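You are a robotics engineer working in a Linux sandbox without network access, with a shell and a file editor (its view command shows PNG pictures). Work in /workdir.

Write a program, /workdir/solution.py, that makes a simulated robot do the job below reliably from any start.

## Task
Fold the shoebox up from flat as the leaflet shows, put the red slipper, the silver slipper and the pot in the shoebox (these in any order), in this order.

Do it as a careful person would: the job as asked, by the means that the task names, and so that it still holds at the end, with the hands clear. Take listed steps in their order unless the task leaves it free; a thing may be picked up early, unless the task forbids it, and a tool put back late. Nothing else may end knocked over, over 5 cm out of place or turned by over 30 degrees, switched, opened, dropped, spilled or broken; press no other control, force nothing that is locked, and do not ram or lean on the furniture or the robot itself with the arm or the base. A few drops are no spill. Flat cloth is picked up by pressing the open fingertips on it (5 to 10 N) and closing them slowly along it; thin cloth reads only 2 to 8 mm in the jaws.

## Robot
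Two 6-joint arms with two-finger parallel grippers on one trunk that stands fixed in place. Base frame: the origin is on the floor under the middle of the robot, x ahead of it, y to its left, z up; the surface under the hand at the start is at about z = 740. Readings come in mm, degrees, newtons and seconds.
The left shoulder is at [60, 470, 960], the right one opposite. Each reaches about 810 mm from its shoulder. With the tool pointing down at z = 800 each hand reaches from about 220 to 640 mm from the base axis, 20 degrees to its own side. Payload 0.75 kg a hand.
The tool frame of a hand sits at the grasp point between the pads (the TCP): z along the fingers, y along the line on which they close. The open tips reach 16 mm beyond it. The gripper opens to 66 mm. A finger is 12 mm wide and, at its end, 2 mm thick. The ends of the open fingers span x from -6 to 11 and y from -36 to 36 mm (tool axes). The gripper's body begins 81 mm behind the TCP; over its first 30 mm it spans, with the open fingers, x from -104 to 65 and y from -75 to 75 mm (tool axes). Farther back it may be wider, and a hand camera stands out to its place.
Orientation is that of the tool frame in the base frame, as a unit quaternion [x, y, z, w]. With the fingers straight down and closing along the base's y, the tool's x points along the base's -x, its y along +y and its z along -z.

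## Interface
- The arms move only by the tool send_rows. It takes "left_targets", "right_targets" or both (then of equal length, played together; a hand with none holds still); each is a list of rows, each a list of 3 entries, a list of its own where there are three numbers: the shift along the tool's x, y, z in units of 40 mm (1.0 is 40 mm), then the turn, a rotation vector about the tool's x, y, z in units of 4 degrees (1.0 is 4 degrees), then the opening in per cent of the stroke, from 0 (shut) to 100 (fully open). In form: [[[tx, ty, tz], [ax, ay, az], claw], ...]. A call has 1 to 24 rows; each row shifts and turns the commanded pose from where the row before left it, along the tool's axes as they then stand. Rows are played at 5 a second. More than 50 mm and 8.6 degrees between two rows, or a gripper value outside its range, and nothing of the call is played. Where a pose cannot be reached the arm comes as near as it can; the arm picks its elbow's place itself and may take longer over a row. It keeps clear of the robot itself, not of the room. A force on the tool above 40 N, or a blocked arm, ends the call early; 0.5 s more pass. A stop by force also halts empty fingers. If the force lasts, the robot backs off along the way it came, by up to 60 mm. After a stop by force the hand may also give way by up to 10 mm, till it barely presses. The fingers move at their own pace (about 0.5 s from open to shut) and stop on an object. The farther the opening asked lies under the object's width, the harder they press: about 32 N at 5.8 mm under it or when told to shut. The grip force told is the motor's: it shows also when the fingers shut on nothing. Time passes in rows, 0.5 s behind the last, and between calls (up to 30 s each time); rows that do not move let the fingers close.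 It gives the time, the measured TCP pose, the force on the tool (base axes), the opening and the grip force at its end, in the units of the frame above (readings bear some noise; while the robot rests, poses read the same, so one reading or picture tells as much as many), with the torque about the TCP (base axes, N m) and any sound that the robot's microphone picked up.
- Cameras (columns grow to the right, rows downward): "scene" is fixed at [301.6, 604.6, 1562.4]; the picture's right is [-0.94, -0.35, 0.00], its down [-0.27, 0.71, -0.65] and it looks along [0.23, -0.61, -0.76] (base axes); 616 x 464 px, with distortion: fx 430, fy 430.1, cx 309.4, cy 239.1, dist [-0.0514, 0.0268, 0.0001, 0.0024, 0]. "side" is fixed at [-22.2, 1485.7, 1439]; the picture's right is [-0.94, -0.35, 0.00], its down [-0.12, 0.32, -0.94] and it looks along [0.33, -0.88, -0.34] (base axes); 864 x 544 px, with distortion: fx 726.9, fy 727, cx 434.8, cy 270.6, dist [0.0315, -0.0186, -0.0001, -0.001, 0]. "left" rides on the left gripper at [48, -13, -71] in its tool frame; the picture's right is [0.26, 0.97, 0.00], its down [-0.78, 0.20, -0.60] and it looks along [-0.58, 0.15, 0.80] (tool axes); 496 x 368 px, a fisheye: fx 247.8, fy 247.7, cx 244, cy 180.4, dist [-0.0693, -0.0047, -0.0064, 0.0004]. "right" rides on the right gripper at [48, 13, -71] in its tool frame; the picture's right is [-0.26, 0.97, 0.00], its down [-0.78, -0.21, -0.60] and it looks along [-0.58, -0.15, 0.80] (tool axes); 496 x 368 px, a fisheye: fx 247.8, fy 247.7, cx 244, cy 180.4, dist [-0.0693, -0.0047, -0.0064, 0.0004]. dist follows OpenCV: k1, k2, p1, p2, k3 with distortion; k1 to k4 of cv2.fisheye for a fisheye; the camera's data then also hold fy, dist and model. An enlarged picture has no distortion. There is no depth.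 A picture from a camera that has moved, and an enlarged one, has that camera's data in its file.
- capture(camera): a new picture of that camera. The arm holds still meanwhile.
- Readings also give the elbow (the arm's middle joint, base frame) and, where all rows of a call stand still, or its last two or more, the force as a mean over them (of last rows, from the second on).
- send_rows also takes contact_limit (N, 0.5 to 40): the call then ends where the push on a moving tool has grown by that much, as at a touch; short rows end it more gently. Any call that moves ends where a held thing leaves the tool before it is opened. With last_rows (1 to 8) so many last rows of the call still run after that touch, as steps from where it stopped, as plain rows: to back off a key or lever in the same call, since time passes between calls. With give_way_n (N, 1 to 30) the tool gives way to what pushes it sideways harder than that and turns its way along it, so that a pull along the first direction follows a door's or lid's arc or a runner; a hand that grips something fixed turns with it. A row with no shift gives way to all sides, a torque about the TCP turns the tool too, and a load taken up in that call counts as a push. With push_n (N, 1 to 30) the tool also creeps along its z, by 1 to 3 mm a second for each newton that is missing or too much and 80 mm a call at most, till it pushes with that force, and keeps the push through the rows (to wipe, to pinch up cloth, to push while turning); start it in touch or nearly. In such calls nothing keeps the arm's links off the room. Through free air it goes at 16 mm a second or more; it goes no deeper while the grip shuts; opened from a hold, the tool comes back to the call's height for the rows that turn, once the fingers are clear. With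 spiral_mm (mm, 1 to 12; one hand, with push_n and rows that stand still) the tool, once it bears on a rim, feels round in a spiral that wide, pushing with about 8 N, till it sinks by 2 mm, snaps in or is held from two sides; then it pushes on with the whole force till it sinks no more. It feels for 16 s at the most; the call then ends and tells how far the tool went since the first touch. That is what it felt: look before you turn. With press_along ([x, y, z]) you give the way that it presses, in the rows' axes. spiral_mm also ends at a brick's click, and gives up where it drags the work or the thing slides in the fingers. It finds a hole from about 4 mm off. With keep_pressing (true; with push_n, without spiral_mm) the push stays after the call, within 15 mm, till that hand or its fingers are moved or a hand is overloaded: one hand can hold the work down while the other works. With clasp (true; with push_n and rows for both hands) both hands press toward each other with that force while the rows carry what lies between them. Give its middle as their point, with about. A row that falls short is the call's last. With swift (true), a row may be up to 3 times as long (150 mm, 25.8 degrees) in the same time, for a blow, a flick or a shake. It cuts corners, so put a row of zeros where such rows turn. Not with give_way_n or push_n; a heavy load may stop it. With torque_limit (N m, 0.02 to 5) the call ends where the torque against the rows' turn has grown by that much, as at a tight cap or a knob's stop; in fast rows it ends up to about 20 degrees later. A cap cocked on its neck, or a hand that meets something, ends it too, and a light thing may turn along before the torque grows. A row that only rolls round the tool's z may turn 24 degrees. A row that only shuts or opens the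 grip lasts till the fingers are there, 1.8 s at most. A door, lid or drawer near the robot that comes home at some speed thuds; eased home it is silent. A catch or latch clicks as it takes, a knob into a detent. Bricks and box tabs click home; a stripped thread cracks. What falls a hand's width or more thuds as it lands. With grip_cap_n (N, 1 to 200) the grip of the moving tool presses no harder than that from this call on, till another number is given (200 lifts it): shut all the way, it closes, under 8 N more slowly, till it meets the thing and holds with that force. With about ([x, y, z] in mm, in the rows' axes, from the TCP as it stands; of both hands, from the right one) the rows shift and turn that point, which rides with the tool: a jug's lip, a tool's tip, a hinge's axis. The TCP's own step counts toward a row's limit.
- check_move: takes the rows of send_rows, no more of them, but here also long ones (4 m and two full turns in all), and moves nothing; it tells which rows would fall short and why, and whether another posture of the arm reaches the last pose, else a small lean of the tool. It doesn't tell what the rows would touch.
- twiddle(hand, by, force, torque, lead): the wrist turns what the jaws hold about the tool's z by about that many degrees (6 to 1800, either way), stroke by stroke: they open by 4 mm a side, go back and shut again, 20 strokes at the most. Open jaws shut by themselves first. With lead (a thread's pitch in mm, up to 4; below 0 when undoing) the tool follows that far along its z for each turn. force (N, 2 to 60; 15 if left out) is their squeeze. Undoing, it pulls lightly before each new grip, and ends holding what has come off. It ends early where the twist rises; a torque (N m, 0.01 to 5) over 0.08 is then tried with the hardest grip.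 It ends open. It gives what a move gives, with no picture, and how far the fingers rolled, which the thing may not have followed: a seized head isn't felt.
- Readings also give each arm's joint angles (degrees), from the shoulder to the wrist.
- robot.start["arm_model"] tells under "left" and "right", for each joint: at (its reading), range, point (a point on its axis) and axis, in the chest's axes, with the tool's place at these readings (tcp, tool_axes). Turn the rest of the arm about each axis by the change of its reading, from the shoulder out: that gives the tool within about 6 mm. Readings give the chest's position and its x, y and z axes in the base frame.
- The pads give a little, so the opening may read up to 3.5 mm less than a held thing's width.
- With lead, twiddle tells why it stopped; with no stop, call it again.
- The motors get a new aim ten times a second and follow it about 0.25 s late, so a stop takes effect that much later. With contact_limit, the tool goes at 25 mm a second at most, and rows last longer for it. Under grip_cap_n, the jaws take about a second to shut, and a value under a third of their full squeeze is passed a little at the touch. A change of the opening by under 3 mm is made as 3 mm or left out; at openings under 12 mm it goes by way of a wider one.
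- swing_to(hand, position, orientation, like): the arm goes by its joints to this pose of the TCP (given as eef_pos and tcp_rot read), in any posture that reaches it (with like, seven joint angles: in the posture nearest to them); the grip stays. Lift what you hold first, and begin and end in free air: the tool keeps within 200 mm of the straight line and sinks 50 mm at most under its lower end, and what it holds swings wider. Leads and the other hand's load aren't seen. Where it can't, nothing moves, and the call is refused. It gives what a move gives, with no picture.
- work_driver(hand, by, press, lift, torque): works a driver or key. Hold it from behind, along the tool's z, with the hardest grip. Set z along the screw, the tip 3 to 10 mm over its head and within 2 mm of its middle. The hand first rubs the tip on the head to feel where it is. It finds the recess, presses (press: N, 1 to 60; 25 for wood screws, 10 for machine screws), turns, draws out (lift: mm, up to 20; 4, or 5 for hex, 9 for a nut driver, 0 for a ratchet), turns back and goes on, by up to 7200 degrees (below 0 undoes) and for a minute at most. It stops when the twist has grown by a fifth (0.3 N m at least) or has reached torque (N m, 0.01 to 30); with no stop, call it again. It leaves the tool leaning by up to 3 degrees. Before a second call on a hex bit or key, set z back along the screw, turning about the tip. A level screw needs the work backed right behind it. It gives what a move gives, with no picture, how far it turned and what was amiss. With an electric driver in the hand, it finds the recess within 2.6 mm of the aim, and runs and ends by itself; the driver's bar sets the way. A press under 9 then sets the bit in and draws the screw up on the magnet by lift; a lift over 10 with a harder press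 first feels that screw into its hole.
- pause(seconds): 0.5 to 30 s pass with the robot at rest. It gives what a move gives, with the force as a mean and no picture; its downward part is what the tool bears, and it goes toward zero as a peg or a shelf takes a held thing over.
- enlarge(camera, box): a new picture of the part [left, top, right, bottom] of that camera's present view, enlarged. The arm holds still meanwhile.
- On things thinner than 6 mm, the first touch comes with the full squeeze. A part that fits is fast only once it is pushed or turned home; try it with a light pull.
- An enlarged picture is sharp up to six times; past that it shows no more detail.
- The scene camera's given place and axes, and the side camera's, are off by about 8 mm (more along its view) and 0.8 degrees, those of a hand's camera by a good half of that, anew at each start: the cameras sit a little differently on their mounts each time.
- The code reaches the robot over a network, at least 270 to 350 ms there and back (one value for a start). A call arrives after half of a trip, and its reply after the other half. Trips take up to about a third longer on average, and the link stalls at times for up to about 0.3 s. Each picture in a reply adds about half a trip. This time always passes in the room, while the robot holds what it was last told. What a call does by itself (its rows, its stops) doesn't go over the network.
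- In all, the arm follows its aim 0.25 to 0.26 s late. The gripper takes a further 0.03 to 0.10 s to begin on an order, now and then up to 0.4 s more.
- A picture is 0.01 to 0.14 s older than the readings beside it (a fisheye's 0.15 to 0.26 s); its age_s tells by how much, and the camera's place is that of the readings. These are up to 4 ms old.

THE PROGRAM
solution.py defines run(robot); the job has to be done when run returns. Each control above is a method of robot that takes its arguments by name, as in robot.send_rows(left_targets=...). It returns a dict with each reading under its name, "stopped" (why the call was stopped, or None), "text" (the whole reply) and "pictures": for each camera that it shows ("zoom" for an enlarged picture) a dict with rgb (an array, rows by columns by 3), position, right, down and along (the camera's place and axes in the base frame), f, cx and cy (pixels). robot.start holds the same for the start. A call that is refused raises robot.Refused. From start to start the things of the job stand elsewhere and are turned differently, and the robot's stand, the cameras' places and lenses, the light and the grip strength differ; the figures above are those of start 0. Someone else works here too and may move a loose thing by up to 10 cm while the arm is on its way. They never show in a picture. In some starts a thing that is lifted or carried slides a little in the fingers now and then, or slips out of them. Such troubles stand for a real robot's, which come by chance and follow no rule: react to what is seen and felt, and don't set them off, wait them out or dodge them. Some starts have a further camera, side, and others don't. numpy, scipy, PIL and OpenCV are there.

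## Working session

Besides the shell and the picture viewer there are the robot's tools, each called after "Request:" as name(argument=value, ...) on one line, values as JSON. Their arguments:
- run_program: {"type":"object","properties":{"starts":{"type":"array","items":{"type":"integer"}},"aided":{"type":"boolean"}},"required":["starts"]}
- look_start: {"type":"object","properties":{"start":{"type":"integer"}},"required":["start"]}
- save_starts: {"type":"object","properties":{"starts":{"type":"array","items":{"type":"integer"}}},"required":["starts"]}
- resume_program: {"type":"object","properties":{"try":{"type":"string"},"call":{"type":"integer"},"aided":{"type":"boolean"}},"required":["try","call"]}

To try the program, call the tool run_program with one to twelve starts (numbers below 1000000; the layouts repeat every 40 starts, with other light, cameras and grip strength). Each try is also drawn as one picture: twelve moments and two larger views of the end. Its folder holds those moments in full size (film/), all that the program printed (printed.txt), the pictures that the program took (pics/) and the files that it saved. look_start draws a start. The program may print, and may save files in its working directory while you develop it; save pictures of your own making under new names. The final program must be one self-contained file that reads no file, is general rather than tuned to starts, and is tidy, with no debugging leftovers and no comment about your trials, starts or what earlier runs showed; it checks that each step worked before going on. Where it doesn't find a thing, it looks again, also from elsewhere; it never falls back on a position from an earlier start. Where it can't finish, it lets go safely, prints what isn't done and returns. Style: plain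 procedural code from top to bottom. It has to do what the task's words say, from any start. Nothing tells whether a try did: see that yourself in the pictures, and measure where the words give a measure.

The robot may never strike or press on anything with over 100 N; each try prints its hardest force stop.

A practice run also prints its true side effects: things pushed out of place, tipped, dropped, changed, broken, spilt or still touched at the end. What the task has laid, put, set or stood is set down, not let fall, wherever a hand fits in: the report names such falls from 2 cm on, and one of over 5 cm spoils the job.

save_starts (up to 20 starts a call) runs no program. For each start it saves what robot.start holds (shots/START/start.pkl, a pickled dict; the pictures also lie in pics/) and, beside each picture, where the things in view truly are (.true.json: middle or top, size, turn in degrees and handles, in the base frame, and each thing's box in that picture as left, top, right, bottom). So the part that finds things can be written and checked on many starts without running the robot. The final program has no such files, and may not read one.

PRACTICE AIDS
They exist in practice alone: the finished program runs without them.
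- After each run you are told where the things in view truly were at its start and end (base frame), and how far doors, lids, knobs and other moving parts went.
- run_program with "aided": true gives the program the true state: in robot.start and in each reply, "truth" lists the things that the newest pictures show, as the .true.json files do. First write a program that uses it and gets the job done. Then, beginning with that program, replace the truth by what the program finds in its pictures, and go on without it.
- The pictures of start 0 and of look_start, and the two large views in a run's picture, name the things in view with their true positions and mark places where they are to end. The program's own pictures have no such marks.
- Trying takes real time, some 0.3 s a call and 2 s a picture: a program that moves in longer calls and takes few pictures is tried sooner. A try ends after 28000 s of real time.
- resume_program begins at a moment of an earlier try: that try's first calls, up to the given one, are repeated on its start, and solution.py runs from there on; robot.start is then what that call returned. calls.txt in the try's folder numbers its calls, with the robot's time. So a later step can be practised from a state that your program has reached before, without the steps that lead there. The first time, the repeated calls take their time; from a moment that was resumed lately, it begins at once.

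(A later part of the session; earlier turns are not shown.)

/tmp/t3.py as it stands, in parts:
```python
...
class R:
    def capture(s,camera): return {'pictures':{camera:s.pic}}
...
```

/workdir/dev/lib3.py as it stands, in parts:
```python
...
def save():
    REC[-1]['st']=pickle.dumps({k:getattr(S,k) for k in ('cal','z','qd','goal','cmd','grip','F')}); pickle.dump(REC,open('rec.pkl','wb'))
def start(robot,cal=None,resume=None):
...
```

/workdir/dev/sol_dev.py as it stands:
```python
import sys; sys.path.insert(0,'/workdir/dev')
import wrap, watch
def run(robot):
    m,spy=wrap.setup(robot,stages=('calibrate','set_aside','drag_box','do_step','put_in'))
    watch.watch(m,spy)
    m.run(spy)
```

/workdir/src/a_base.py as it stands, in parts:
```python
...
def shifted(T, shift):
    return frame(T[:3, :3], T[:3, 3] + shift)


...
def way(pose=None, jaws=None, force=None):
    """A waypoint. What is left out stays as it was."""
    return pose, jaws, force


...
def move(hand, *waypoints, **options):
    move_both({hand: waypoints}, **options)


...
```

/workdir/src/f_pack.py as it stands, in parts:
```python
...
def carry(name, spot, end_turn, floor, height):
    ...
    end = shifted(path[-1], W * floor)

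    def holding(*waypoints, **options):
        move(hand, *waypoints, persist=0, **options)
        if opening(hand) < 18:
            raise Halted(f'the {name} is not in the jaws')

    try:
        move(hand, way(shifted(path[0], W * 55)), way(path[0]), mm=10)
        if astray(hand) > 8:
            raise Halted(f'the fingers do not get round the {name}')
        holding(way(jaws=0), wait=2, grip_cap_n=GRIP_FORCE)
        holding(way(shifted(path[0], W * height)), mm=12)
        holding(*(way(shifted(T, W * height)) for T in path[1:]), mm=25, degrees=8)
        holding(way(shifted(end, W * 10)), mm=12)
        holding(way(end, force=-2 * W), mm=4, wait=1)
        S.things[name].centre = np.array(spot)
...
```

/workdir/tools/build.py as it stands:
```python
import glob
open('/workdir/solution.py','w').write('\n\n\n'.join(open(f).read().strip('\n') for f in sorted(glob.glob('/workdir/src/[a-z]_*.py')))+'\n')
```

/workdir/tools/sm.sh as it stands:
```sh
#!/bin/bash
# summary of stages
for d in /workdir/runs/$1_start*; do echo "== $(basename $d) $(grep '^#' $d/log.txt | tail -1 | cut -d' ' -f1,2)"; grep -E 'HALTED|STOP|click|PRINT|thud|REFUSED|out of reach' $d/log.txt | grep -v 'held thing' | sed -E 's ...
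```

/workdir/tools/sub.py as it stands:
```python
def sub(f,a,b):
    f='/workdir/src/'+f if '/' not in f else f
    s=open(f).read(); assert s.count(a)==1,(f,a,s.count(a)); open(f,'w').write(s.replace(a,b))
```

View /workdir/runs/075_start2028/film.png

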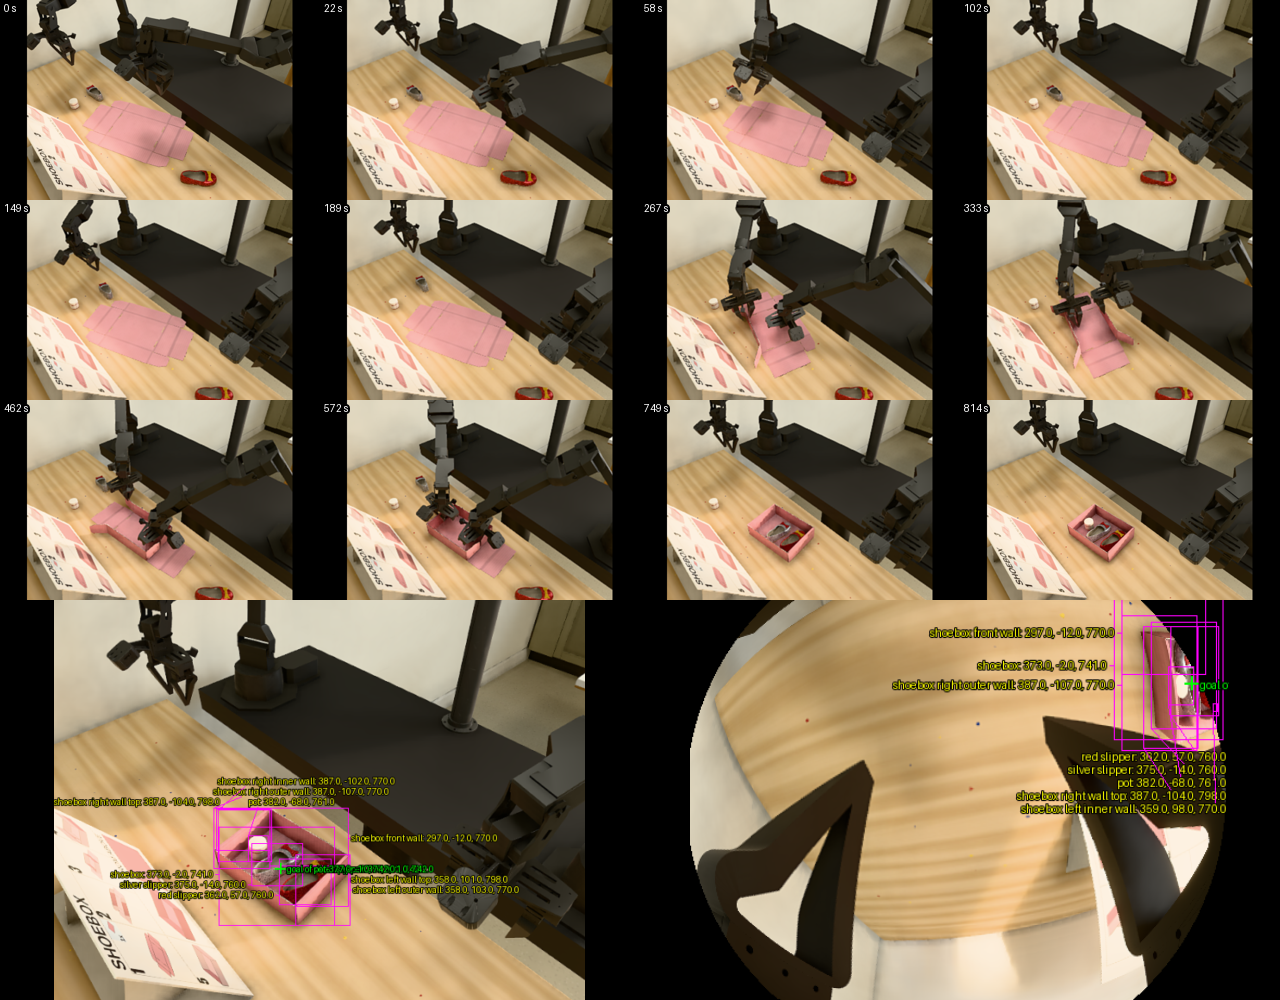

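```bash
cd /workdir && ls runs/075_start2028 runs/075_start2028/film; ls runs/075_start2028/pics | grep png | tr '\n' ' '; python - <<'EOF'
for s in (2028,2027):
    L=[l.split() for l in open(f'/workdir/runs/075_start{s}/calls.txt')]
    out='';t0=0
    for l in L:
        n,t,k=int(l[0]),float(l[1]),l[3]
        out+= f'\n[{n}:{t:.0f}s C] ' if k=='capture' else ('w ' if k=='swing_to' else f'{t-t0:.1f} ')
        t0=t
    print(s,' '.join(out.split('\n')[20:]))
EOF
```

```text
runs/075_start2028:
calls.txt
film
film.png
pics
printed.txt
solution.py

runs/075_start2028/film:
00_0s.png
01_22s.png
02_58s.png
03_102s.png
04_149s.png
05_189s.png
06_267s.png
07_333s.png
08_462s.png
09_572s.png
10_749s.png
11_814s.png
000_left.png 000_right.png 000_scene.png 000_side.png 003_scene.png 005_left.png 009_right.png 012_left.png 015_left.png 018_left.png 020_left.png 023_left.png 025_left.png 028_left.png 030_left.png 034_right.png 037_right.png 039_right.png 042_right.png 044_right.png 047_right.png 049_right.png 052_right.png 057_left.png 061_right.png 063_right.png 067_left.png 069_left.png 083_right.png 086_right.png 095_right.png 098_right.png 100_right.png 113_right.png 118_left.png 120_left.png 124_right.png 126_right.png 141_right.png 147_right.png 173_right.png 175_right.png 177_right.png 187_left.png 213_left.png 218_left.png 230_left.png 246_left.png 250_left.png 262_left.png 272_right.png 284_right.png 285_right.png 297_right.png 298_right.png 332_right.png 341_left.png 373_left.png 377_left.png 379_left.png 381_left.png 392_left.png 395_left.png 399_right.png 401_right.png 412_right.png 416_left.png 419_right.png 421_right.png 432_right.png 436_left.png 438_left.png 441_right.png 443_right.png 2028 [46:91s C] w w  [49:95s C] w  [51:98s C] w w  [54:104s C] w  [56:108s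 C] 3.7 2.5 1.6 3.1 1.6 1.7 1.4 2.3 w w  [67:129s C] w  [69:132s C] 3.8 1.5 2.0 1.5 1.4 w w  [77:147s C] w  [79:150s C] w  [81:153s C] 3.6 2.2 1.7 3.1 1.8 1.7 1.4 2.3 1.3 w  [92:175s C] w 1.3 w  [96:182s C] w  [98:187s C] w w  [101:191s C] w  [103:195s C] 2.6 w 1.5 w 2.1 1.7 5.7 1.0 2.7 w 1.4 w  [116:222s C] w 1.9 2.0 w  [121:230s C] 2.0 w 2.1 1.7 1.5 1.3 2.9 1.6 1.3 1.7 1.5 1.2 1.3 5.7 2.4 1.1 1.1 1.0 3.3 1.9 1.2 w  [144:272s C] w  [146:275s C] w  [148:277s C] 3.6 w 1.4 w 1.9 2.0 1.5 w  [157:294s C] 2.0 w 2.1 1.7 1.5 1.2 2.9 1.7 1.2 1.6 1.5 1.2 1.3 5.8 2.4 1.1 1.0 1.1 3.1 1.8 1.3 w  [180:335s C] 3.5 w 1.9 2.1  [185:344s C] 1.9 w 2.3 1.8 6.0 3.6 3.3 2.1 1.4 w  [196:371s C] w 2.7 w 1.5 w w 1.8 1.8 3.5 2.6 w 1.4 w  [210:401s C] w 1.9 2.0  [214:408s C] 1.9 w 2.2 1.7 5.7 5.4 3.3 2.0 1.8 w  [225:437s C] 3.5 w 1.5 w 1.8 2.1 1.5 w  [234:454s C] 2.0 w 2.3 1.7 5.7 3.3 3.0 2.1 1.3 w  [245:479s C]  [246:480s C] 1.9 w 2.2 1.7 5.6 5.3 3.3 2.3 1.7 w  [257:510s C]  [258:511s C] 2.3 w 2.0 1.7 1.5 1.2 2.9 1.6 1.3 1.7 1.5 1.1 1.2 1.3 5.7 3.1 4.7 2.8 5.3 5.2 2.7 3.1 1.1 1.1 2.7 1.6 1.3 2.2 1.3 w  [289:580s C] 4.2 w 1.5 w 1.9 2.1 1.4 w  [298:598s C] 1.6 w 2.1 1.7 1.4 1.3 2.9 1.7 1.3 1.7 1.4 1.3 1.4 5.7 3.0 4.7 2.9 5.3 5.2 2.8 2.7 1.6 1.1 2.7 1.8 1.3 2.3 1.2 w  [328:666s C] 4.0 w  [331:673s C] w  [333:676s C] w  [335:680s C] 4.2 2.4 2.5 5.3 2.3 1.6 1.5 2.3 1.2 w  [346:705s C] w  [348:709s C] w 1.5 w  [352:715s C] w  [354:719s C] 4.1 2.5 2.4 5.4 2.3 1.7 1.4 2.3 1.5 w  [365:745s C] w w  [368:751s C] w w  [371:757s C] w  [373:761s C] 3.8 3.0 2.5 5.3 2.2 1.7 1.6 2.2 1.3 w  [384:787s C] w w  [387:795s C] w  [389:798s C] w w  [392:805s C] w  [394:809s C] w 
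2027 [46:88s C] w w  [49:92s C] w  [51:96s C] w w  [54:102s C] w  [56:105s C] 3.6 2.7 1.6 3.0 1.6 1.6 1.4 2.3 w w  [67:126s C] w  [69:129s C] 2.5 w 1.4 w 1.8 1.6 5.8 1.2 2.8 w 1.5 w  [82:156s C] w 1.8 2.0  [86:163s C] 2.0 w 2.2 1.6 1.4 1.3 2.8 1.6 1.2 1.6 1.5 1.2 1.2 5.6 2.4 1.1 1.1 1.0 3.0 1.8 1.3 w  [109:204s C] 3.2 w 1.4 w 1.9 2.1 1.4 w  [118:220s C] 1.7 w 2.0 1.6 1.4 1.2 2.9 1.6 1.2 1.6 1.4 1.2 1.3 5.6 2.4 1.1 1.0 1.0 3.1 1.9 1.2 w  [141:260s C] 3.2 w 1.8 2.0  [146:269s C] 1.7 w 2.2 1.8 5.6 5.7 1.8 3.2 2.1 1.2 w  [158:298s C] w 2.6 w 1.5 w w 1.8 1.7 3.5 2.6 w 1.4 w  [172:327s C] w 1.8 2.2  [176:335s C] 1.8 w 2.2 1.8 5.7 4.4 3.2 2.1 1.2 w  [187:362s C] 3.3 w 1.2 w 1.8 2.1 1.4 w  [196:378s C] 1.7 w 2.2 1.8 5.7 3.6 3.2 2.0 1.7 w  [207:404s C]  [208:405s C] 1.9 w 2.2 1.8 5.6 5.3 3.2 2.0 1.2 w  [219:434s C]  [220:435s C] 1.6 w 2.1 1.6 1.4 1.2 2.8 1.7 1.2 1.6 1.4 1.2 1.3 5.6 3.0 4.7 2.8 5.8 5.2 3.1 2.6 1.0 1.1 3.4 1.8 1.3 2.2 1.2 w  [250:502s C] 4.2 w 1.4 w 1.8 2.0 1.4 w  [259:520s C] 1.8 w 2.0 1.6 1.4 1.2 2.8 1.7 1.2 1.6 1.5 1.0 1.3 1.2 5.6 3.6 4.8 2.8 5.7 5.3 2.6 2.7 1.0 1.1 2.6 1.8 1.2 2.4 1.2 w  [290:588s C] 4.2 w  [293:595s C] w  [295:598s C] w  [297:602s C] 3.7 2.6 2.4 5.3 2.2 1.6 1.4 2.3 1.2 w  [308:626s C] w  [310:630s C] w 1.6 w  [314:636s C] w  [316:639s C] 3.9 2.3 2.4 5.2 2.3 1.6 1.4 2.2 1.3 w  [327:664s C] w w  [330:670s C] w w  [333:676s C] w  [335:680s C] 3.7 3.0 2.5 5.2 2.2 1.6 1.4 2.3 1.2 w  [346:705s C] w w  [349:712s C] w  [351:715s C] w w  [354:722s C] w  [356:725s C] w 
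```

```bash
cd /workdir && python - <<'EOF'
from PIL import Image
d='runs/075_start2028/pics/'
ims=[Image.open(d+n+'.png').convert('RGB') for n in ('083_right','086_right','095_right','098_right')]
M=Image.new('RGB',(992,736))
for k,i in enumerate(ims): M.paste(i,((k%2)*496,(k//2)*368))
M.save('view/m.png')
EOF
cp solution.py dev/sol_075.py; cat > solution.py <<'EOF'
def run(robot):
    print(robot.start['text'][:1800])
    for t in robot.start.get('truth',[]):
        if 'shoebox' not in t['name']: print(t)
    r=robot.capture(camera='right')
    for t in r.get('truth',[]):
        if 'shoebox' not in t['name']: print(t)
    r=robot.capture(camera='scene')
EOF
```

```text
(no output)
```

Request:
resume_program(try="075_start2028", call=70, aided=true)

```text
start 2028: the program ran to its end; ended at 138 s after 2 calls; force stops 1, the hardest at 61 N; side effects: baby slipper2 is still touched; picture: runs/076_start2028/film.png
truly, at the start (base frame, mm): shoebox middle [365.0, -39.0, 741.0], turned -65.0 degrees; red slipper middle [354.0, 281.0, 758.0], turned -135.0 degrees; shoebox inside top [369.0, -37.0, 742.0], turned -65.0 degrees; silver slipper middle [376.0, -351.0, 758.0], turned 0.0 degrees; pot middle [490.0, -339.0, 759.0], turned -90.0 degrees; shoebox right inner wall middle [447.0, -217.0, 741.0], turned to 0.0 degrees (shut 90.0, open 0.0); shoebox left outer wall middle [310.0, 84.0, 741.0], turned to 0.0 degrees (shut 90.0, open 0.0); shoebox left wall top middle [297.0, 112.0, 741.0], turned to 0.0 degrees (shut 90.0, open 0.0); shoebox right wall top middle [434.0, -189.0, 741.0], turned to 0.0 degrees (shut 90.0, open 0.0); shoebox left back ear middle [402.0, 129.0, 741.0], turned to 0.0 degrees (shut 90.0, open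 0.0); shoebox left inner wall middle [284.0, 139.0, 741.0], turned to 0.0 degrees (shut 90.0, open 0.0); shoebox back wall middle [461.0, 5.0, 741.0], turned to 0.0 degrees (shut 90.0, open 0.0); shoebox right outer wall middle [421.0, -161.0, 741.0], turned to 0.0 degrees (shut 90.0, open 0.0); shoebox left front ear middle [214.0, 44.0, 741.0], turned to 0.0 degrees (shut 90.0, open 0.0); shoebox right front ear middle [329.0, -207.0, 741.0], turned to 0.0 degrees (shut 90.0, open 0.0); shoebox front wall middle [270.0, -82.0, 741.0], turned to 0.0 degrees (shut 90.0, open 0.0)
truly, at the end (base frame, mm): shoebox middle [365.0, -39.0, 741.0], turned -65.0 degrees; red slipper middle [363.0, 355.0, 758.0], turned -133.0 degrees; shoebox inside top [369.0, -37.0, 742.0], turned -65.0 degrees; silver slipper middle [326.0, -329.0, 758.0], turned -11.0 degrees; pot middle [490.0, -339.0, 759.0], turned -90.0 degrees; shoebox right front ear middle [329.0, -207.0, 741.0], turned to 0.0 degrees (shut 90.0, open 0.0); shoebox right inner wall middle [447.0, -217.0, 741.0], turned to 0.0 degrees (shut 90.0, open 0.0); shoebox right wall top middle [434.0, -189.0, 741.0], turned to 0.0 degrees (shut 90.0, open 0.0); shoebox right outer wall middle [421.0, -161.0, 741.0], turned to 0.0 degrees (shut 90.0, open 0.0); shoebox right back ear middle [516.0, -121.0, 741.0], turned to 0.0 degrees (shut 90.0, open 0.0); shoebox front wall middle [270.0, -82.0, 741.0], turned to 0.0 degrees (shut 90.0, open 0.0); shoebox left inner wall middle [284.0, 139.0, 741.0], turned to 0.0 degrees (shut 90.0, open 0.0); shoebox left back ear middle [402.0, 129.0, 741.0], turned to 0.0 degrees (shut 90.0, open 0.0); shoebox left wall top middle [297.0, 112.0, 741.0], turned to 0.0 degrees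 (shut 90.0, open 0.0); shoebox back wall middle [461.0, 5.0, 741.0], turned to 0.0 degrees (shut 90.0, open 0.0); shoebox left outer wall middle [310.0, 84.0, 741.0], turned to 0.0 degrees (shut 90.0, open 0.0)
truly, parts that move: shoebox right inner wall turns from 90 (shut) to 0 (open) degrees: 0 at the start, 0 to 0 on the way, 0 at the end; shoebox left outer wall turns from 90 (shut) to 0 (open) degrees: 0 at the start, 0 to 0 on the way, 0 at the end; shoebox left wall top turns from 90 (shut) to 0 (open) degrees: 0 at the start, 0 to 0 on the way, 0 at the end; shoebox right wall top turns from 90 (shut) to 0 (open) degrees: 0 at the start, 0 to 0 on the way, 0 at the end; shoebox left back ear turns from 90 (shut) to 0 (open) degrees: 0 at the start, 0 to 0 on the way, 0 at the end; shoebox left inner wall turns from 90 (shut) to 0 (open) degrees: 0 at the start, 0 to 0 on the way, 0 at the end; shoebox back wall turns from 90 (shut) to 0 (open) degrees: 0 at the start, 0 to 0 on the way, 0 at the end; shoebox right outer wall turns from 90 (shut) to 0 (open) degrees: 0 at the start, 0 to 0 on the way, 0 at the end
time: 136.3
left_eef_pos: [341.7, 382.7, 977.1]
left_tcp_rot: [0.022, 0.999, 0.013, 0.024]
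left_force: [2.6, -0.9, 1.3]
left_moment: [0.05, 0.2, 0.03]
left_opening: 57.3
left_finger_force: 0.2
left_joint angles: [18.8, -11.0, 0.0, 118.3, -2.5, 70.6, 17.0]
left_elbow: [61.0, 470.0, 1266.0]
right_eef_pos: [375.4, -347.4, 778.8]
right_tcp_rot: [0.726, -0.687, 0.02, -0.021]
right_force: [-7.6, -1.6, 20.7]
right_moment: [0.14, 0.67, 0.04]
right_opening: 65.9
right_finger_force: 0.1
right_joint angles: [21.8, 19.3, 0.0, 125.6, -2.0, 32.0, -69.6]
right_elbow: [203.8, -411.9, 1223.9]
right joints allow a turn about the tool's z of: [240.0, -100.0]
chest position: [-0.4, 0.1, 959.8]
chest axes: [[1.0, 0.0, 0.0003], [0.0, 1.0, -0.0003], [-0.0003, 0.0003, 1.0]]
stops so far: 1, the hardest at 61 N
stopped in row 8 (right hand): the force on the tool passed its limit at 61 N (the readings are from after the stop); the commanded pose is now the measured one
{'name': 'red slipper', 'centre': [363.0, 355.0, 758.0], 'size': [54.0, 127.0, 36.0], 'yaw': -133.0, 'tilt': 0, 'foot_top_z': [740.0, 777.0]}
{'name': 'silver slipper', 'centre': [326.0, -329.0, 758.0], 'size': [54.0, 127.0, 36.0], 'yaw': -11.0, 'tilt': 0, 'foot_top_z': [740.0, 777.0]}
{'name': 'pot', 'centre': [490.0, -339.0, 759.0], 'size': [37.0, 37.0, 39.0], 'yaw': -90.0, 'tilt': 0, 'foot_top_z': [740.0, 779.0]}
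{'name': 'red slipper', 'centre': [363.0, 355.0, 758.0], 'size': [54.0, 127.0, 36.0], 'yaw': -133.0, 'tilt': 0, 'foot_top_z': [740.0, 777.0]}
{'name': 'silver slipper', 'centre': [326.0, -329.0, 758.0], 'size': [54.0, 127.0, 36.0], 'yaw': -11.0, 'tilt': 0, 'foot_top_z': [740.0, 777.0]}
{'name': 'pot', 'centre': [490.0, -339.0, 759.0], 'size': [37.0, 37.0, 39.0], 'yaw': -90.0, 'tilt': 0, 'foot_top_z': [740.0, 779.0]}
```

```bash
cd /workdir && cp dev/sol_075.py solution.py; cat runs/076_start2028/printed.txt | cut -c1-700; ls runs/076_start2028/pics
```

```text
time: 136.3
left_eef_pos: [341.7, 382.7, 977.1]
left_tcp_rot: [0.022, 0.999, 0.013, 0.024]
left_force: [2.6, -0.9, 1.3]
left_moment: [0.05, 0.2, 0.03]
left_opening: 57.3
left_finger_force: 0.2
left_joint angles: [18.8, -11.0, 0.0, 118.3, -2.5, 70.6, 17.0]
left_elbow: [61.0, 470.0, 1266.0]
right_eef_pos: [375.4, -347.4, 778.8]
right_tcp_rot: [0.726, -0.687, 0.02, -0.021]
right_force: [-7.6, -1.6, 20.7]
right_moment: [0.14, 0.67, 0.04]
right_opening: 65.9
right_finger_force: 0.1
right_joint angles: [21.8, 19.3, 0.0, 125.6, -2.0, 32.0, -69.6]
right_elbow: [203.8, -411.9, 1223.9]
right joints allow a turn about the tool's z of: [240.0, -100.0]
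chest position: [-0.4, 0.1, 959.8]
chest axes: [[1.0, 0.0, 0.0003], [0.0, 1.0, -0.0003], [-0.0003, 0.0003, 1.0]]
stops so far: 1, the hardest at 61 N
stopped in row 8 (right hand): the force on the tool passed its limit at 61 N (the readings are from after the stop); the commanded pose is now the measured one
{'name': 'red slipper', 'centre': [363.0, 355.0, 758.0], 'size': [54.0, 127.0, 36.0], 'yaw': -133.0, 'tilt': 0, 'foot_top_z': [740.0, 777.0]}
{'name': 'silver slipper', 'centre': [326.0, -329.0, 758.0], 'size': [54.0, 127.0, 36.0], 'yaw': -11.0, 'tilt': 0, 'foot_top_z': [740.0, 777.0]}
{'name': 'pot', 'centre': [490.0, -339.0, 759.0], 'size': [37.0, 37.0, 39.0], 'yaw': -90.0, 'tilt': 0, 'foot_top_z': [740.0, 779.0]}
{'name': 'red slipper', 'centre': [363.0, 355.0, 758.0], 'size': [54.0, 127.0, 36.0], 'yaw': -133.0, 'tilt': 0, 'foot_top_z': [740.0, 777.0]}
{'name': 'silver slipper', 'centre': [326.0, -329.0, 758.0], 'size': [54.0, 127.0, 36.0], 'yaw': -11.0, 'tilt': 0, 'foot_top_z': [740.0, 777.0]}
{'name': 'pot', 'centre': [490.0, -339.0, 759.0], 'size': [37.0, 37.0, 39.0], 'yaw': -90.0, 'tilt': 0, 'foot_top_z': [740.0, 779.0]}
090_right.json
090_right.png
091_scene.json
091_scene.png
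```

View /workdir/view/m.png

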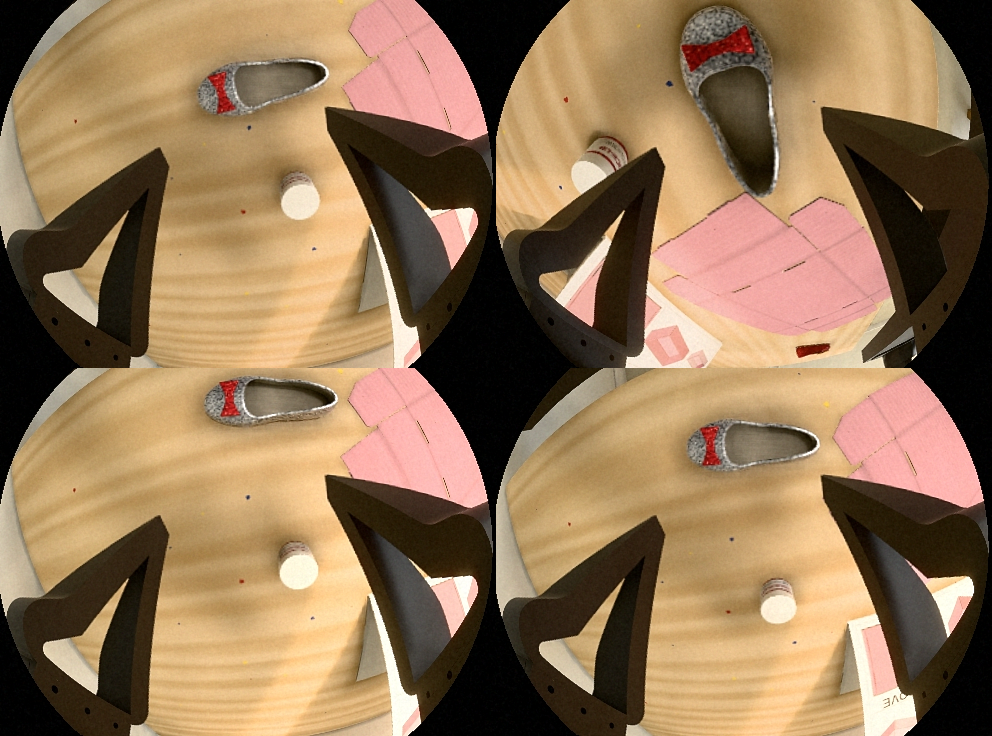

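```bash
cd /workdir && python - <<'EOF'
import glob,re,collections
D=collections.defaultdict(list)
for f in sorted(glob.glob('runs/0[5-7]*_start*/log.txt')):
    name=None;L=open(f).read().split('\n');k=0
    for l in L:
        m=re.match(r'> (put_in|set_aside) (.*) @',l)
        if m: name=m.group(2);k=0
        if ' carry:' in l:
            m=re.search(r'o([\d.]+)/(\d+)',l)
            if m:
                k+=1
                if k==2: D[name].append(float(m.group(1)))
for n,v in D.items(): print(n,len(v),sorted(collections.Counter(round(x) for x in v).items()))
EOF
grep -h " carry:" runs/074_start*/log.txt | awk '{print $3}' | sort | uniq -c; grep -h "carry:1462\|carry:146[0-9]" runs/074_start2017/log.txt | head -12
```

```text
red slipper 51 [(44, 2), (45, 2), (46, 12), (47, 19), (48, 14), (49, 1), (50, 1)]
silver slipper 52 [(45, 4), (46, 3), (47, 13), (48, 18), (49, 13), (50, 1)]
pot 38 [(35, 38)]
     33 carry:1463
     33 carry:1466
     33 carry:1467
     33 carry:1468
     33 carry:1469
     33 carry:1470
#60 124s carry:1463  R[-0  1 -0] F[3 1 4] o66.1/0   
#61 126s carry:1466  R[-1  0 -1] F[ 1 -1  5] o48.1/13   
#62 128s carry:1467  R[-1  0 -1] F[-1 -1 -6] o48.1/13   
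#63 131s carry:1468  R[ 1  1 -0] F[ 7  2 -5] o48.1/12   
#64 133s carry:1469  R[ 0  0 -2] F[3 1 3] o48.1/12   
#73 151s carry:1463  R[-0  1  0] F[3 1 3] o66.1/0   
#74 154s carry:1466  R[-1  1 -2] F[5 3 7] o34.8/12   
#75 156s carry:1467  R[-1  1 -2] F[-1 -1 -5] o34.8/12   
#76 159s carry:1468  R[-0  1 -0] F[-8 -2 -0] o34.8/12   
#77 160s carry:1469  R[ 0  1 -0] F[2 1 3] o34.8/12   
#320 687s carry:1463  L[-0 -1 -0] F[ 1 -0  4] o66.1/0   
#321 690s carry:1466  L[-1 -1 -1] F[ 2  0 10] o47.0/12   
```

```bash
cd /workdir && python - <<'EOF'
import sys; sys.path.insert(0,'tools')
from sub import sub
sub('f_pack.py',"move(hand, way(shifted(path[0], W * 55)), way(path[0]), mm=10)","move(hand, way(shifted(path[0], W * 55)), way(path[0]), mm=5, contact_limit=20)")
EOF
cp dev/sol_dev.py solution.py
```

```text
(no output)
```

Request:
run_program(starts=[2028,2029,2023], aided=true)

```text
start 2028: the program ran to its end; ended at 806 s after 386 calls; force stops 0; side effects: none; picture: runs/077_start2028/film.png
truly, at the start (base frame, mm): shoebox middle [365.0, -39.0, 741.0], turned -65.0 degrees; red slipper middle [354.0, 281.0, 758.0], turned -135.0 degrees; shoebox inside top [369.0, -37.0, 742.0], turned -65.0 degrees; silver slipper middle [376.0, -351.0, 758.0], turned 0.0 degrees; pot middle [490.0, -339.0, 759.0], turned -90.0 degrees; shoebox right inner wall middle [447.0, -217.0, 741.0], turned to 0.0 degrees (shut 90.0, open 0.0); shoebox left outer wall middle [310.0, 84.0, 741.0], turned to 0.0 degrees (shut 90.0, open 0.0); shoebox left wall top middle [297.0, 112.0, 741.0], turned to 0.0 degrees (shut 90.0, open 0.0); shoebox right wall top middle [434.0, -189.0, 741.0], turned to 0.0 degrees (shut 90.0, open 0.0); shoebox left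 back ear middle [402.0, 129.0, 741.0], turned to 0.0 degrees (shut 90.0, open 0.0); shoebox left inner wall middle [284.0, 139.0, 741.0], turned to 0.0 degrees (shut 90.0, open 0.0); shoebox back wall middle [461.0, 5.0, 741.0], turned to 0.0 degrees (shut 90.0, open 0.0); shoebox right outer wall middle [421.0, -161.0, 741.0], turned to 0.0 degrees (shut 90.0, open 0.0); shoebox left front ear middle [214.0, 44.0, 741.0], turned to 0.0 degrees (shut 90.0, open 0.0); shoebox right front ear middle [329.0, -207.0, 741.0], turned to 0.0 degrees (shut 90.0, open 0.0); shoebox front wall middle [270.0, -82.0, 741.0], turned to 0.0 degrees (shut 90.0, open 0.0)
truly, at the end (base frame, mm): shoebox middle [373.0, -2.0, 741.0], turned -81.0 degrees; red slipper middle [361.0, 47.0, 760.0], turned -80.0 degrees; shoebox inside top [377.0, -1.0, 742.0], turned -81.0 degrees; silver slipper middle [376.0, -13.0, 760.0], turned -83.0 degrees; pot middle [384.0, -69.0, 761.0], turned -95.0 degrees; shoebox right wall top middle [390.0, -104.0, 798.0], turned to 87.8 degrees (shut 90.0, open 0.0); shoebox left wall top middle [356.0, 101.0, 798.0], turned to 88.1 degrees (shut 90.0, open 0.0); shoebox right front ear middle [348.0, -111.0, 768.0], turned to 89.6 degrees (shut 90.0, open 0.0); shoebox right outer wall middle [390.0, -106.0, 770.0], turned to 89.5 degrees (shut 90.0, open 0.0); shoebox left outer wall middle [356.0, 103.0, 770.0], turned to 89.5 degrees (shut 90.0, open 0.0); shoebox left back ear middle [398.0, 107.0, 768.0], turned to 89.6 degrees (shut 90.0, open 0.0); shoebox right inner wall middle [389.0, -101.0, 770.0], turned to 91.4 degrees (shut 90.0, open 0.0); shoebox left inner wall middle [357.0, 98.0, 770.0], turned to 91.1 degrees (shut 90.0, open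 0.0); shoebox left front ear middle [315.0, 94.0, 768.0], turned to 89.6 degrees (shut 90.0, open 0.0); shoebox right back ear middle [431.0, -97.0, 768.0], turned to 89.6 degrees (shut 90.0, open 0.0); shoebox front wall middle [298.0, -14.0, 770.0], turned to 89.4 degrees (shut 90.0, open 0.0)
truly, parts that move: shoebox right inner wall turns from 90 (shut) to 0 (open) degrees: 0 at the start, 0 to 108.1 on the way, 91.4 at the end; shoebox left outer wall turns from 90 (shut) to 0 (open) degrees: 0 at the start, -0.1 to 90.4 on the way, 89.5 at the end; shoebox left wall top turns from 90 (shut) to 0 (open) degrees: 0 at the start, 0 to 104 on the way, 88.1 at the end; shoebox right wall top turns from 90 (shut) to 0 (open) degrees: 0 at the start, 0 to 103.1 on the way, 87.8 at the end; shoebox left back ear turns from 90 (shut) to 0 (open) degrees: 0 at the start, -73.3 to 159.6 on the way, 89.6 at the end; shoebox left inner wall turns from 90 (shut) to 0 (open) degrees: 0 at the start, 0 to 105.9 on the way, 91.1 at the end; shoebox back wall turns from 90 (shut) to 0 (open) degrees: 0 at the start, 0 to 162.7 on the way, 89.9 at the end; shoebox right outer wall turns from 90 (shut) to 0 (open) degrees: 0 at the start, -0.1 to 90.4 on the way, 89.5 at the end

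start 2029: the program ran to its end; ended at 879 s after 414 calls; force stops 0; side effects: none; picture: runs/077_start2029/film.png
truly, at the start (base frame, mm): shoebox middle [258.0, -19.0, 741.0], turned -100.0 degrees; red slipper middle [307.0, 342.0, 758.0], turned 55.0 degrees; shoebox inside top [262.0, -20.0, 742.0], turned -100.0 degrees; silver slipper middle [307.0, -304.0, 758.0], turned 175.0 degrees; pot middle [400.0, -285.0, 759.0], turned -106.0 degrees; shoebox right back ear middle [336.0, -172.0, 741.0], turned to 0.0 degrees (shut 90.0, open 0.0); shoebox left outer wall middle [281.0, 114.0, 741.0], turned to 0.0 degrees (shut 90.0, open 0.0); shoebox left wall top middle [287.0, 144.0, 741.0], turned to 0.0 degrees (shut 90.0, open 0.0); shoebox right wall top middle [230.0, -182.0, 741.0], turned to 0.0 degrees (shut 90.0, open 0.0); shoebox left inner wall middle [292.0, 174.0, 741.0], turned to 0.0 degrees (shut 90.0, open 0.0); shoebox right outer wall middle [235.0, -151.0, 741.0], turned to 0.0 degrees (shut 90.0, open 0.0); shoebox right inner wall middle [224.0, -212.0, 741.0], turned to 0.0 degrees (shut 90.0, open 0.0); shoebox left back ear middle [383.0, 99.0, 741.0], turned to 0.0 degrees (shut 90.0, open 0.0); shoebox left front ear middle [180.0, 135.0, 741.0], turned to 0.0 degrees (shut 90.0, open 0.0); shoebox back wall middle [361.0, -37.0, 741.0], turned to 0.0 degrees (shut 90.0, open 0.0); shoebox front wall middle [155.0, -1.0, 741.0], turned to 0.0 degrees (shut 90.0, open 0.0)
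truly, at the end (base frame, mm): shoebox middle [346.0, 17.0, 741.0], turned -82.0 degrees; red slipper middle [340.0, 65.0, 760.0], turned 101.0 degrees; shoebox inside top [350.0, 17.0, 742.0], turned -82.0 degrees; silver slipper middle [345.0, 2.0, 760.0], turned 99.0 degrees; pot middle [355.0, -53.0, 761.0], turned -109.0 degrees; shoebox left wall top middle [331.0, 119.0, 798.0], turned to 89.0 degrees (shut 90.0, open 0.0); shoebox left outer wall middle [331.0, 122.0, 770.0], turned to 89.5 degrees (shut 90.0, open 0.0); shoebox left back ear middle [372.0, 125.0, 768.0], turned to 89.6 degrees (shut 90.0, open 0.0); shoebox left inner wall middle [331.0, 117.0, 770.0], turned to 90.3 degrees (shut 90.0, open 0.0); shoebox left front ear middle [289.0, 113.0, 768.0], turned to 89.6 degrees (shut 90.0, open 0.0); shoebox right wall top middle [360.0, -86.0, 798.0], turned to 88.8 degrees (shut 90.0, open 0.0); shoebox right front ear middle [319.0, -92.0, 768.0], turned to 89.6 degrees (shut 90.0, open 0.0); shoebox right outer wall middle [361.0, -88.0, 770.0], turned to 89.5 degrees (shut 90.0, open 0.0); shoebox right inner wall middle [360.0, -83.0, 770.0], turned to 90.5 degrees (shut 90.0, open 0.0); shoebox right back ear middle [402.0, -80.0, 768.0], turned to 89.6 degrees (shut 90.0, open 0.0); shoebox back wall middle [421.0, 27.0, 770.0], turned to 89.9 degrees (shut 90.0, open 0.0)
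truly, parts that move: shoebox right back ear turns from 90 (shut) to 0 (open) degrees: 0 at the start, -73 to 158.8 on the way, 89.6 at the end; shoebox left outer wall turns from 90 (shut) to 0 (open) degrees: 0 at the start, -0.1 to 90.5 on the way, 89.5 at the end; shoebox left wall top turns from 90 (shut) to 0 (open) degrees: 0 at the start, 0 to 104 on the way, 89 at the end; shoebox right wall top turns from 90 (shut) to 0 (open) degrees: 0 at the start, 0 to 104 on the way, 88.8 at the end; shoebox left inner wall turns from 90 (shut) to 0 (open) degrees: 0 at the start, 0 to 100.5 on the way, 90.3 at the end; shoebox right outer wall turns from 90 (shut) to 0 (open) degrees: 0 at the start, -0.1 to 90.4 on the way, 89.5 at the end; shoebox right inner wall turns from 90 (shut) to 0 (open) degrees: 0 at the start, 0 to 106.8 on the way, 90.5 at the end; shoebox left back ear turns from 90 (shut) to 0 (open) degrees: 0 at the start, -73 to 158.5 on the way, 89.6 at the end

start 2023: the program ran to its end; ended at 810 s after 376 calls; force stops 0; side effects: none; picture: runs/077_start2023/film.png
truly, at the start (base frame, mm): shoebox middle [395.0, 52.0, 741.0], turned -105.0 degrees; red slipper middle [323.0, 389.0, 758.0], turned -164.0 degrees; shoebox inside top [398.0, 51.0, 742.0], turned -105.0 degrees; silver slipper middle [329.0, -257.0, 758.0], turned -104.0 degrees; pot middle [440.0, -243.0, 759.0], turned -106.0 degrees; shoebox left inner wall middle [446.0, 241.0, 741.0], turned to 0.0 degrees (shut 90.0, open 0.0); shoebox left wall top middle [438.0, 212.0, 741.0], turned to 0.0 degrees (shut 90.0, open 0.0); shoebox left outer wall middle [430.0, 182.0, 741.0], turned to 0.0 degrees (shut 90.0, open 0.0); shoebox left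 back ear middle [530.0, 158.0, 741.0], turned to 0.0 degrees (shut 90.0, open 0.0); shoebox left front ear middle [332.0, 212.0, 741.0], turned to 0.0 degrees (shut 90.0, open 0.0); shoebox right inner wall middle [343.0, -136.0, 741.0], turned to 0.0 degrees (shut 90.0, open 0.0); shoebox right wall top middle [351.0, -107.0, 741.0], turned to 0.0 degrees (shut 90.0, open 0.0); shoebox leaflet middle [660.0, 49.0, 873.0], turned -96.0 degrees; shoebox right outer wall middle [359.0, -77.0, 741.0], turned to 0.0 degrees (shut 90.0, open 0.0); shoebox back wall middle [495.0, 25.0, 741.0], turned to 0.0 degrees (shut 90.0, open 0.0); shoebox front wall middle [294.0, 80.0, 741.0], turned to 0.0 degrees (shut 90.0, open 0.0)
truly, at the end (base frame, mm): shoebox middle [357.0, -16.0, 741.0], turned -83.0 degrees; red slipper middle [348.0, 33.0, 760.0], turned -83.0 degrees; shoebox inside top [361.0, -15.0, 742.0], turned -83.0 degrees; silver slipper middle [359.0, -31.0, 760.0], turned -82.0 degrees; pot middle [364.0, -86.0, 761.0], turned -109.0 degrees; shoebox right wall top middle [370.0, -119.0, 798.0], turned to 87.8 degrees (shut 90.0, open 0.0); shoebox right front ear middle [328.0, -124.0, 768.0], turned to 89.6 degrees (shut 90.0, open 0.0); shoebox right outer wall middle [370.0, -121.0, 770.0], turned to 89.5 degrees (shut 90.0, open 0.0); shoebox right inner wall middle [369.0, -116.0, 770.0], turned to 91.4 degrees (shut 90.0, open 0.0); shoebox left wall top middle [344.0, 87.0, 798.0], turned to 87.4 degrees (shut 90.0, open 0.0); shoebox right back ear middle [411.0, -113.0, 768.0], turned to 89.6 degrees (shut 90.0, open 0.0); shoebox left outer wall middle [344.0, 89.0, 770.0], turned to 89.5 degrees (shut 90.0, open 0.0); shoebox left back ear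 middle [386.0, 92.0, 768.0], turned to 89.6 degrees (shut 90.0, open 0.0); shoebox left inner wall middle [344.0, 84.0, 770.0], turned to 91.9 degrees (shut 90.0, open 0.0); shoebox left front ear middle [302.0, 82.0, 768.0], turned to 89.6 degrees (shut 90.0, open 0.0); shoebox front wall middle [281.0, -25.0, 770.0], turned to 89.4 degrees (shut 90.0, open 0.0)
truly, parts that move: shoebox left inner wall turns from 90 (shut) to 0 (open) degrees: 0 at the start, -0.1 to 106.5 on the way, 91.9 at the end; shoebox left wall top turns from 90 (shut) to 0 (open) degrees: 0 at the start, 0 to 104.1 on the way, 87.4 at the end; shoebox left outer wall turns from 90 (shut) to 0 (open) degrees: 0 at the start, -0.1 to 90.4 on the way, 89.5 at the end; shoebox left back ear turns from 90 (shut) to 0 (open) degrees: 0 at the start, -72 to 159.8 on the way, 89.6 at the end; shoebox left front ear turns from 90 (shut) to 0 (open) degrees: 0 at the start, -72.4 to 159.8 on the way, 89.6 at the end; shoebox right inner wall turns from 90 (shut) to 0 (open) degrees: 0 at the start, 0 to 105.7 on the way, 91.4 at the end; shoebox right wall top turns from 90 (shut) to 0 (open) degrees: 0 at the start, -0.1 to 101.2 on the way, 87.8 at the end; shoebox right outer wall turns from 90 (shut) to 0 (open) degrees: 0 at the start, -0.1 to 90.4 on the way, 89.5 at the end
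```

```bash
cd /workdir && python tools/build.py; bash tools/sm.sh 077 | cut -c1-250; grep -h "carry:1463" runs/077_start*/log.txt | cut -c1-200
```

```text
== 077_start2023 #376 810s
#257 552s roll_end:1217 R[-4 0 -2] F[ 2 13 17] o8.5/4 RWT=88 RIW=92 click, click
#302 650s roll_end:1217 R[-3 -1 -2] F[ 1 3 19] o2.8/0 click, click
 [352.2 -14. 7.6] [357 -16 7.1] FW=89 BW=89 LFE=90 LBE=90 RFE=90 RBE=90 LOW=90 LWT=87 LIW=92 ROW=90 RWT=88 RIW=91
== 077_start2028 #386 806s
#261 542s roll_end:1217 R[-5 -0 -2] F[-7 2 15] o9.4/4 [373_-8_9.3] RWT=88 RIW=92 click, click
#300 629s roll_end:1217 L[-2 1 -2] F[-1 -4 13] o9.0/5 [374_-10_9.0] LWT=88 LIW=92 click, click
< put_in @351 HALTED the pot is no longer where it was [373 -2 9.2] FW=89 BW=90 LFE=90 LBE=90 RFE=90 RBE=90 LOW=90 LWT=88 LIW=91 ROW=90 RWT=88 RIW=91
 [363.7 -2. 9.6] [373 -2 9.2] FW=89 BW=90 LFE=90 LBE=90 RFE=90 RBE=90 LOW=90 LWT=88 LIW=91 ROW=90 RWT=88 RIW=91
== 077_start2029 #414 879s
#341 724s roll_end:1217 L[-3 2 -1] F[ 2 -6 14] o9.5/3 [347_9_8.1] LWT=89 LIW=91 click, click
 [340.5 16.6 8.2] [346 17 8.1] FW=89 BW=90 LFE=90 LBE=90 RFE=90 RBE=90 LOW=90 LWT=89 LIW=90 ROW=90 RWT=89 RIW=90
```

```bash
cd /workdir && grep -h "carry:1465" runs/077_start*/log.txt | cut -c1-200; sed -n '/^#290/,/^#306/p' runs/077_start2023/log.txt | cut -c1-220; grep -n "^#34[5-9]\|^#35[0-9]\|found\|plan" runs/077_start2028/log.txt | tail -40 | cut -c1-200
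```

```text
#60 126s carry:1465  R[-1  0 -1] F[-2 -2  3] o66.0/0   
#73 154s carry:1465  R[0 0 0] F[2 1 3] o66.0/0 [395_52_-15.2]  
#317 682s carry:1465  L[-1 -0 -1] F[ 2 -0  4] o66.0/0   
#336 723s carry:1465  R[-1  1 -1] F[3 1 3] o66.0/0   
#355 766s carry:1465  R[ 1  1 -1] F[2 0 3] o66.0/0   
#57 118s carry:1465  L[-1  0 -1] F[ 2 -2  3] o65.9/0   
#70 146s carry:1465  R[-1 -1 -2] F[2 2 3] o65.9/0   
#314 657s carry:1465  L[-1 -1 -2] F[ 2 -0  4] o65.5/0   
#333 696s carry:1465  R[-2 -0 -0] F[2 0 4] o65.9/0   
#365 763s carry:1465  R[-1 -0 -1] F[2 1 2] o65.9/0   
#57 114s carry:1465  L[-1  1 -2] F[1 0 4] o66.0/0   
#70 141s carry:1465  R[-2 -1 -1] F[1 1 4] o66.0/0   
#83 169s carry:1465  R[-0 -0 -1] F[2 1 3] o66.0/0   
#355 751s carry:1465  L[-2  0  0] F[2 0 5] o66.0/0   
#374 791s carry:1465  R[-1  0 -2] F[1 0 4] o65.6/0   
#393 834s carry:1465  R[-2  0 -1] F[1 0 4] o66.0/0   
#290 623s roll_end:1207  L[0 0 1] F[-6  7  4] o53.8/0 LBE=90 LOW=90 LWT=70 LIW=10  
#291 628s roll_end:1207  L[ 0 -2  3] F[-4  4  3] o39.7/1 LFE=90 LWT=104 LIW=19  
#292 631s roll_end:1207  L[-0 -1  1] F[-7  9  3] o24.4/0 LIW=57  
#293 634s roll_end:1215  L[ 1 -1 -0] F[ 3 -5  1] o8.8/2 [356_-23_5.1] LWT=73 LIW=106 STOP stopped in row 5 (left hand): the held thing left the tool; the commanded pose is now the measured o 
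#294 636s roll_end:1215  R[-3 -2 -2] F[-4 -6 21] o2.8/0 LWT=72  
#295 637s roll_end:1215  L[ 1  0 -1] F[ 3 -5 -1] o7.7/2 LWT=81 LIW=100 STOP stopped in row 1 (left hand): the held thing left the tool; the commanded pose is now the measured o 
#296 638s roll_end:1215  R[-3 -2 -2] F[-1 -0 18] o2.8/0 LWT=82 LIW=98  
#297 640s roll_end:1215  L[ 1  0 -1] F[  8 -11  -4] o8.0/3 LWT=83 LIW=97  
#298 642s roll_end:1217  L[-2  1 -2] F[  4 -15  16] o8.6/4 [355_-22_5.3] LWT=86 LIW=94  
#299 644s roll_end:1218  L[-2  4 -1] F[-6  8 12] o18.1/0 [355_-22_5.1]  
#300 647s roll_end:1215  L[-1  1 -6] F[ 3 -8 -1] o8.2/3 [355_-23_5.2] LWT=87  
#301 649s roll_end:1217  L[-1  1  8] F[ 1 -2  1] o7.9/1 [355_-22_5.1] LIW=93 STOP stopped in row 1 (left hand): the held thing left the tool; the commanded pose is now the measured o 
#302 650s roll_end:1217  R[-3 -1 -2] F[ 1  3 19] o2.8/0   click, click
#303 653s roll_end:1217  L[-3  2 -2] F[  3 -15  19] o9.4/6 [355_-22_5.3]  
#304 655s roll_end:1218  L[-2  5 -1] F[-4  5 16] o18.5/0 [355_-22_5.1] LIW=92  
#305 656s roll_end:1221  L[-0  1 -5] F[  6 -10  -5] o24.2/0   
#306 658s picture_of_box:923  L[ 1  1 -5] F[-1  1 -5] o24.2/0 [355_-22_5.2]  
49:  found red slipper [343.6 280.1] 315 s=1.13 inbox [122.1 295.4] err [-1.2 -0.4] 1
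53:  found silver slipper [ 364.5 -350.9] 87 s=0.94 inbox [-119.6 -287.7] err [0.3 0.8] -3
56:  found pot [ 478.7 -338.3] -8 s=1.00 inbox [ -10.5 -323.5] err [0.4 1.8] -8
61:  found red slipper [343.4 280.3] 315 s=1.11 inbox [122.  295.7] err [-1.4 -0.2] 1
62:  plan left [343.4 280.3 315.3] [356.  352.  315.3] (0, 0)
78:  found silver slipper [ 364.  -349.6] 88 s=0.95 inbox [-119.6 -286.4] err [-0.2  2. ] -2
79:  plan right [ 364.  -349.6   88. ] [ 364. -404.   88.] (0, 0)
95:  found pot [ 478.9 -338.5] 3 s=1.00 inbox [ -10.4 -323.7] err [0.7 1.6] 4
369:  found red slipper [353.  353.8] 317 s=1.14 inbox [ 46.4 362. ] err [-1.2  0.4] -0
370:  plan left [353.  353.8 316.7] [355.5  40.4 369. ] (0, 0)
384:  found red slipper [350.4  45.1] 10 s=1.10 inbox [-4.3 57.5] err [-0.5 -1.3] 0
394:  found silver slipper [ 360.7 -402.2] 85 s=0.97 inbox [ -68.4 -394.4] err [0.7 0.4] -4
395:  plan right [ 360.7 -402.2   84.6] [365.4 -14.8   9.5] (0, 0)
409:  found silver slipper [362.5 -11.9] 6 s=0.95 inbox [-2.4 -9.7] err [-3.2  1.7] -1
412:#345 723s picture_of_box:923 swin   
413:#346 723s picture_of_box:924 capt   
416:#347 726s look_down:885 swin   
417:#348 728s look_down:886 swin   
418:#349 728s look_down:887 capt   
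419:  found pot [ 478.7 -338.5] -1 s=1.00 inbox [  58.2 -350.6] err [0.4 1.6] -0
420:  plan right [ 478.7 -338.5  100. ] [374.5 -68.5  99.5] (0, 0)
421:#350 732s hover_over:1445 swin   
422:#351 732s hover_over:1446 capt   
424:#352 736s let_go:348  L[-1  1  0] F[ 4 -2 -0] o65.9/0   
425:#353 738s let_go:348  R[-0 -0  1] F[ 6  2 -2] o65.9/0   
426:#354 740s let_go:349  R[ 0  0 -1] F[-1  0 -5] o65.9/0   
427:#355 742s attempt:1551 swin   
428:#356 744s picture_of_box:923 swin   
429:#357 744s picture_of_box:924 capt   
432:#358 748s look_down:885 swin   
433:#359 750s look_down:886 swin   
437:  found pot [ 462. -254.] -8 s=1.00 inbox [  54.7 -264.9] err [0.4 0. ] -3
438:  plan right [ 462. -254.  100.] [374.9 -68.1  99.6] (0, 0)
452:  found pot [371.5 -67.9] 1 s=1.00 inbox [ -3.3 -66.3] err [-1.8  1.8] 6
460:  found red slipper [350.6  44.7] 9 s=1.05 inbox [-5.  48.3] err [-0.3 -1.7] -0
464:  found silver slipper [362.3 -11.8] 6 s=0.96 inbox [-2.7 -9.4] err [-3.3  1.8] -1
467:  found pot [372.1 -68.1] -4 s=1.00 inbox [ -2.4 -66.5] err [-1.3  1.6] 1
```

```bash
cd /workdir && grep -n "^> put_in\|^< do_step" runs/077_start2028/log.txt | cut -c1-80 | tail -6; ls runs/077_start2028/state_* | tail -9 | tr '\n' ' '
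```

```text
318:< do_step @267 -> None est [362.2  -8.8   8.9] [373 -9 9.3] FW=89 BW=90 LFE=
361:< do_step @306 -> None est [363.7 -10.4   9. ] [374 -10 9.0] FW=89 BW=90 LFE
366:> put_in red slipper @309 [373 -10 8.9] FW=89 BW=90 LFE=90 LBE=90 RFE=90 RBE
389:> put_in silver slipper @326 [373 -2 9.2] FW=89 BW=90 LFE=90 LBE=90 RFE=90 R
415:> put_in pot @346 [373 -2 9.2] FW=89 BW=90 LFE=90 LBE=90 RFE=90 RBE=90 LOW=9
431:> put_in pot @357 [373 -2 9.2] FW=89 BW=90 LFE=90 LBE=90 RFE=90 RBE=90 LOW=9
runs/077_start2028/state_0267.pkl runs/077_start2028/state_0306.pkl runs/077_start2028/state_0309.pkl runs/077_start2028/state_0324.pkl runs/077_start2028/state_0326.pkl runs/077_start2028/state_0343.pkl runs/077_start2028/state_0346.pkl runs/077_start2028/state_0357.pkl runs/077_start2028/state_0375.pkl 
```

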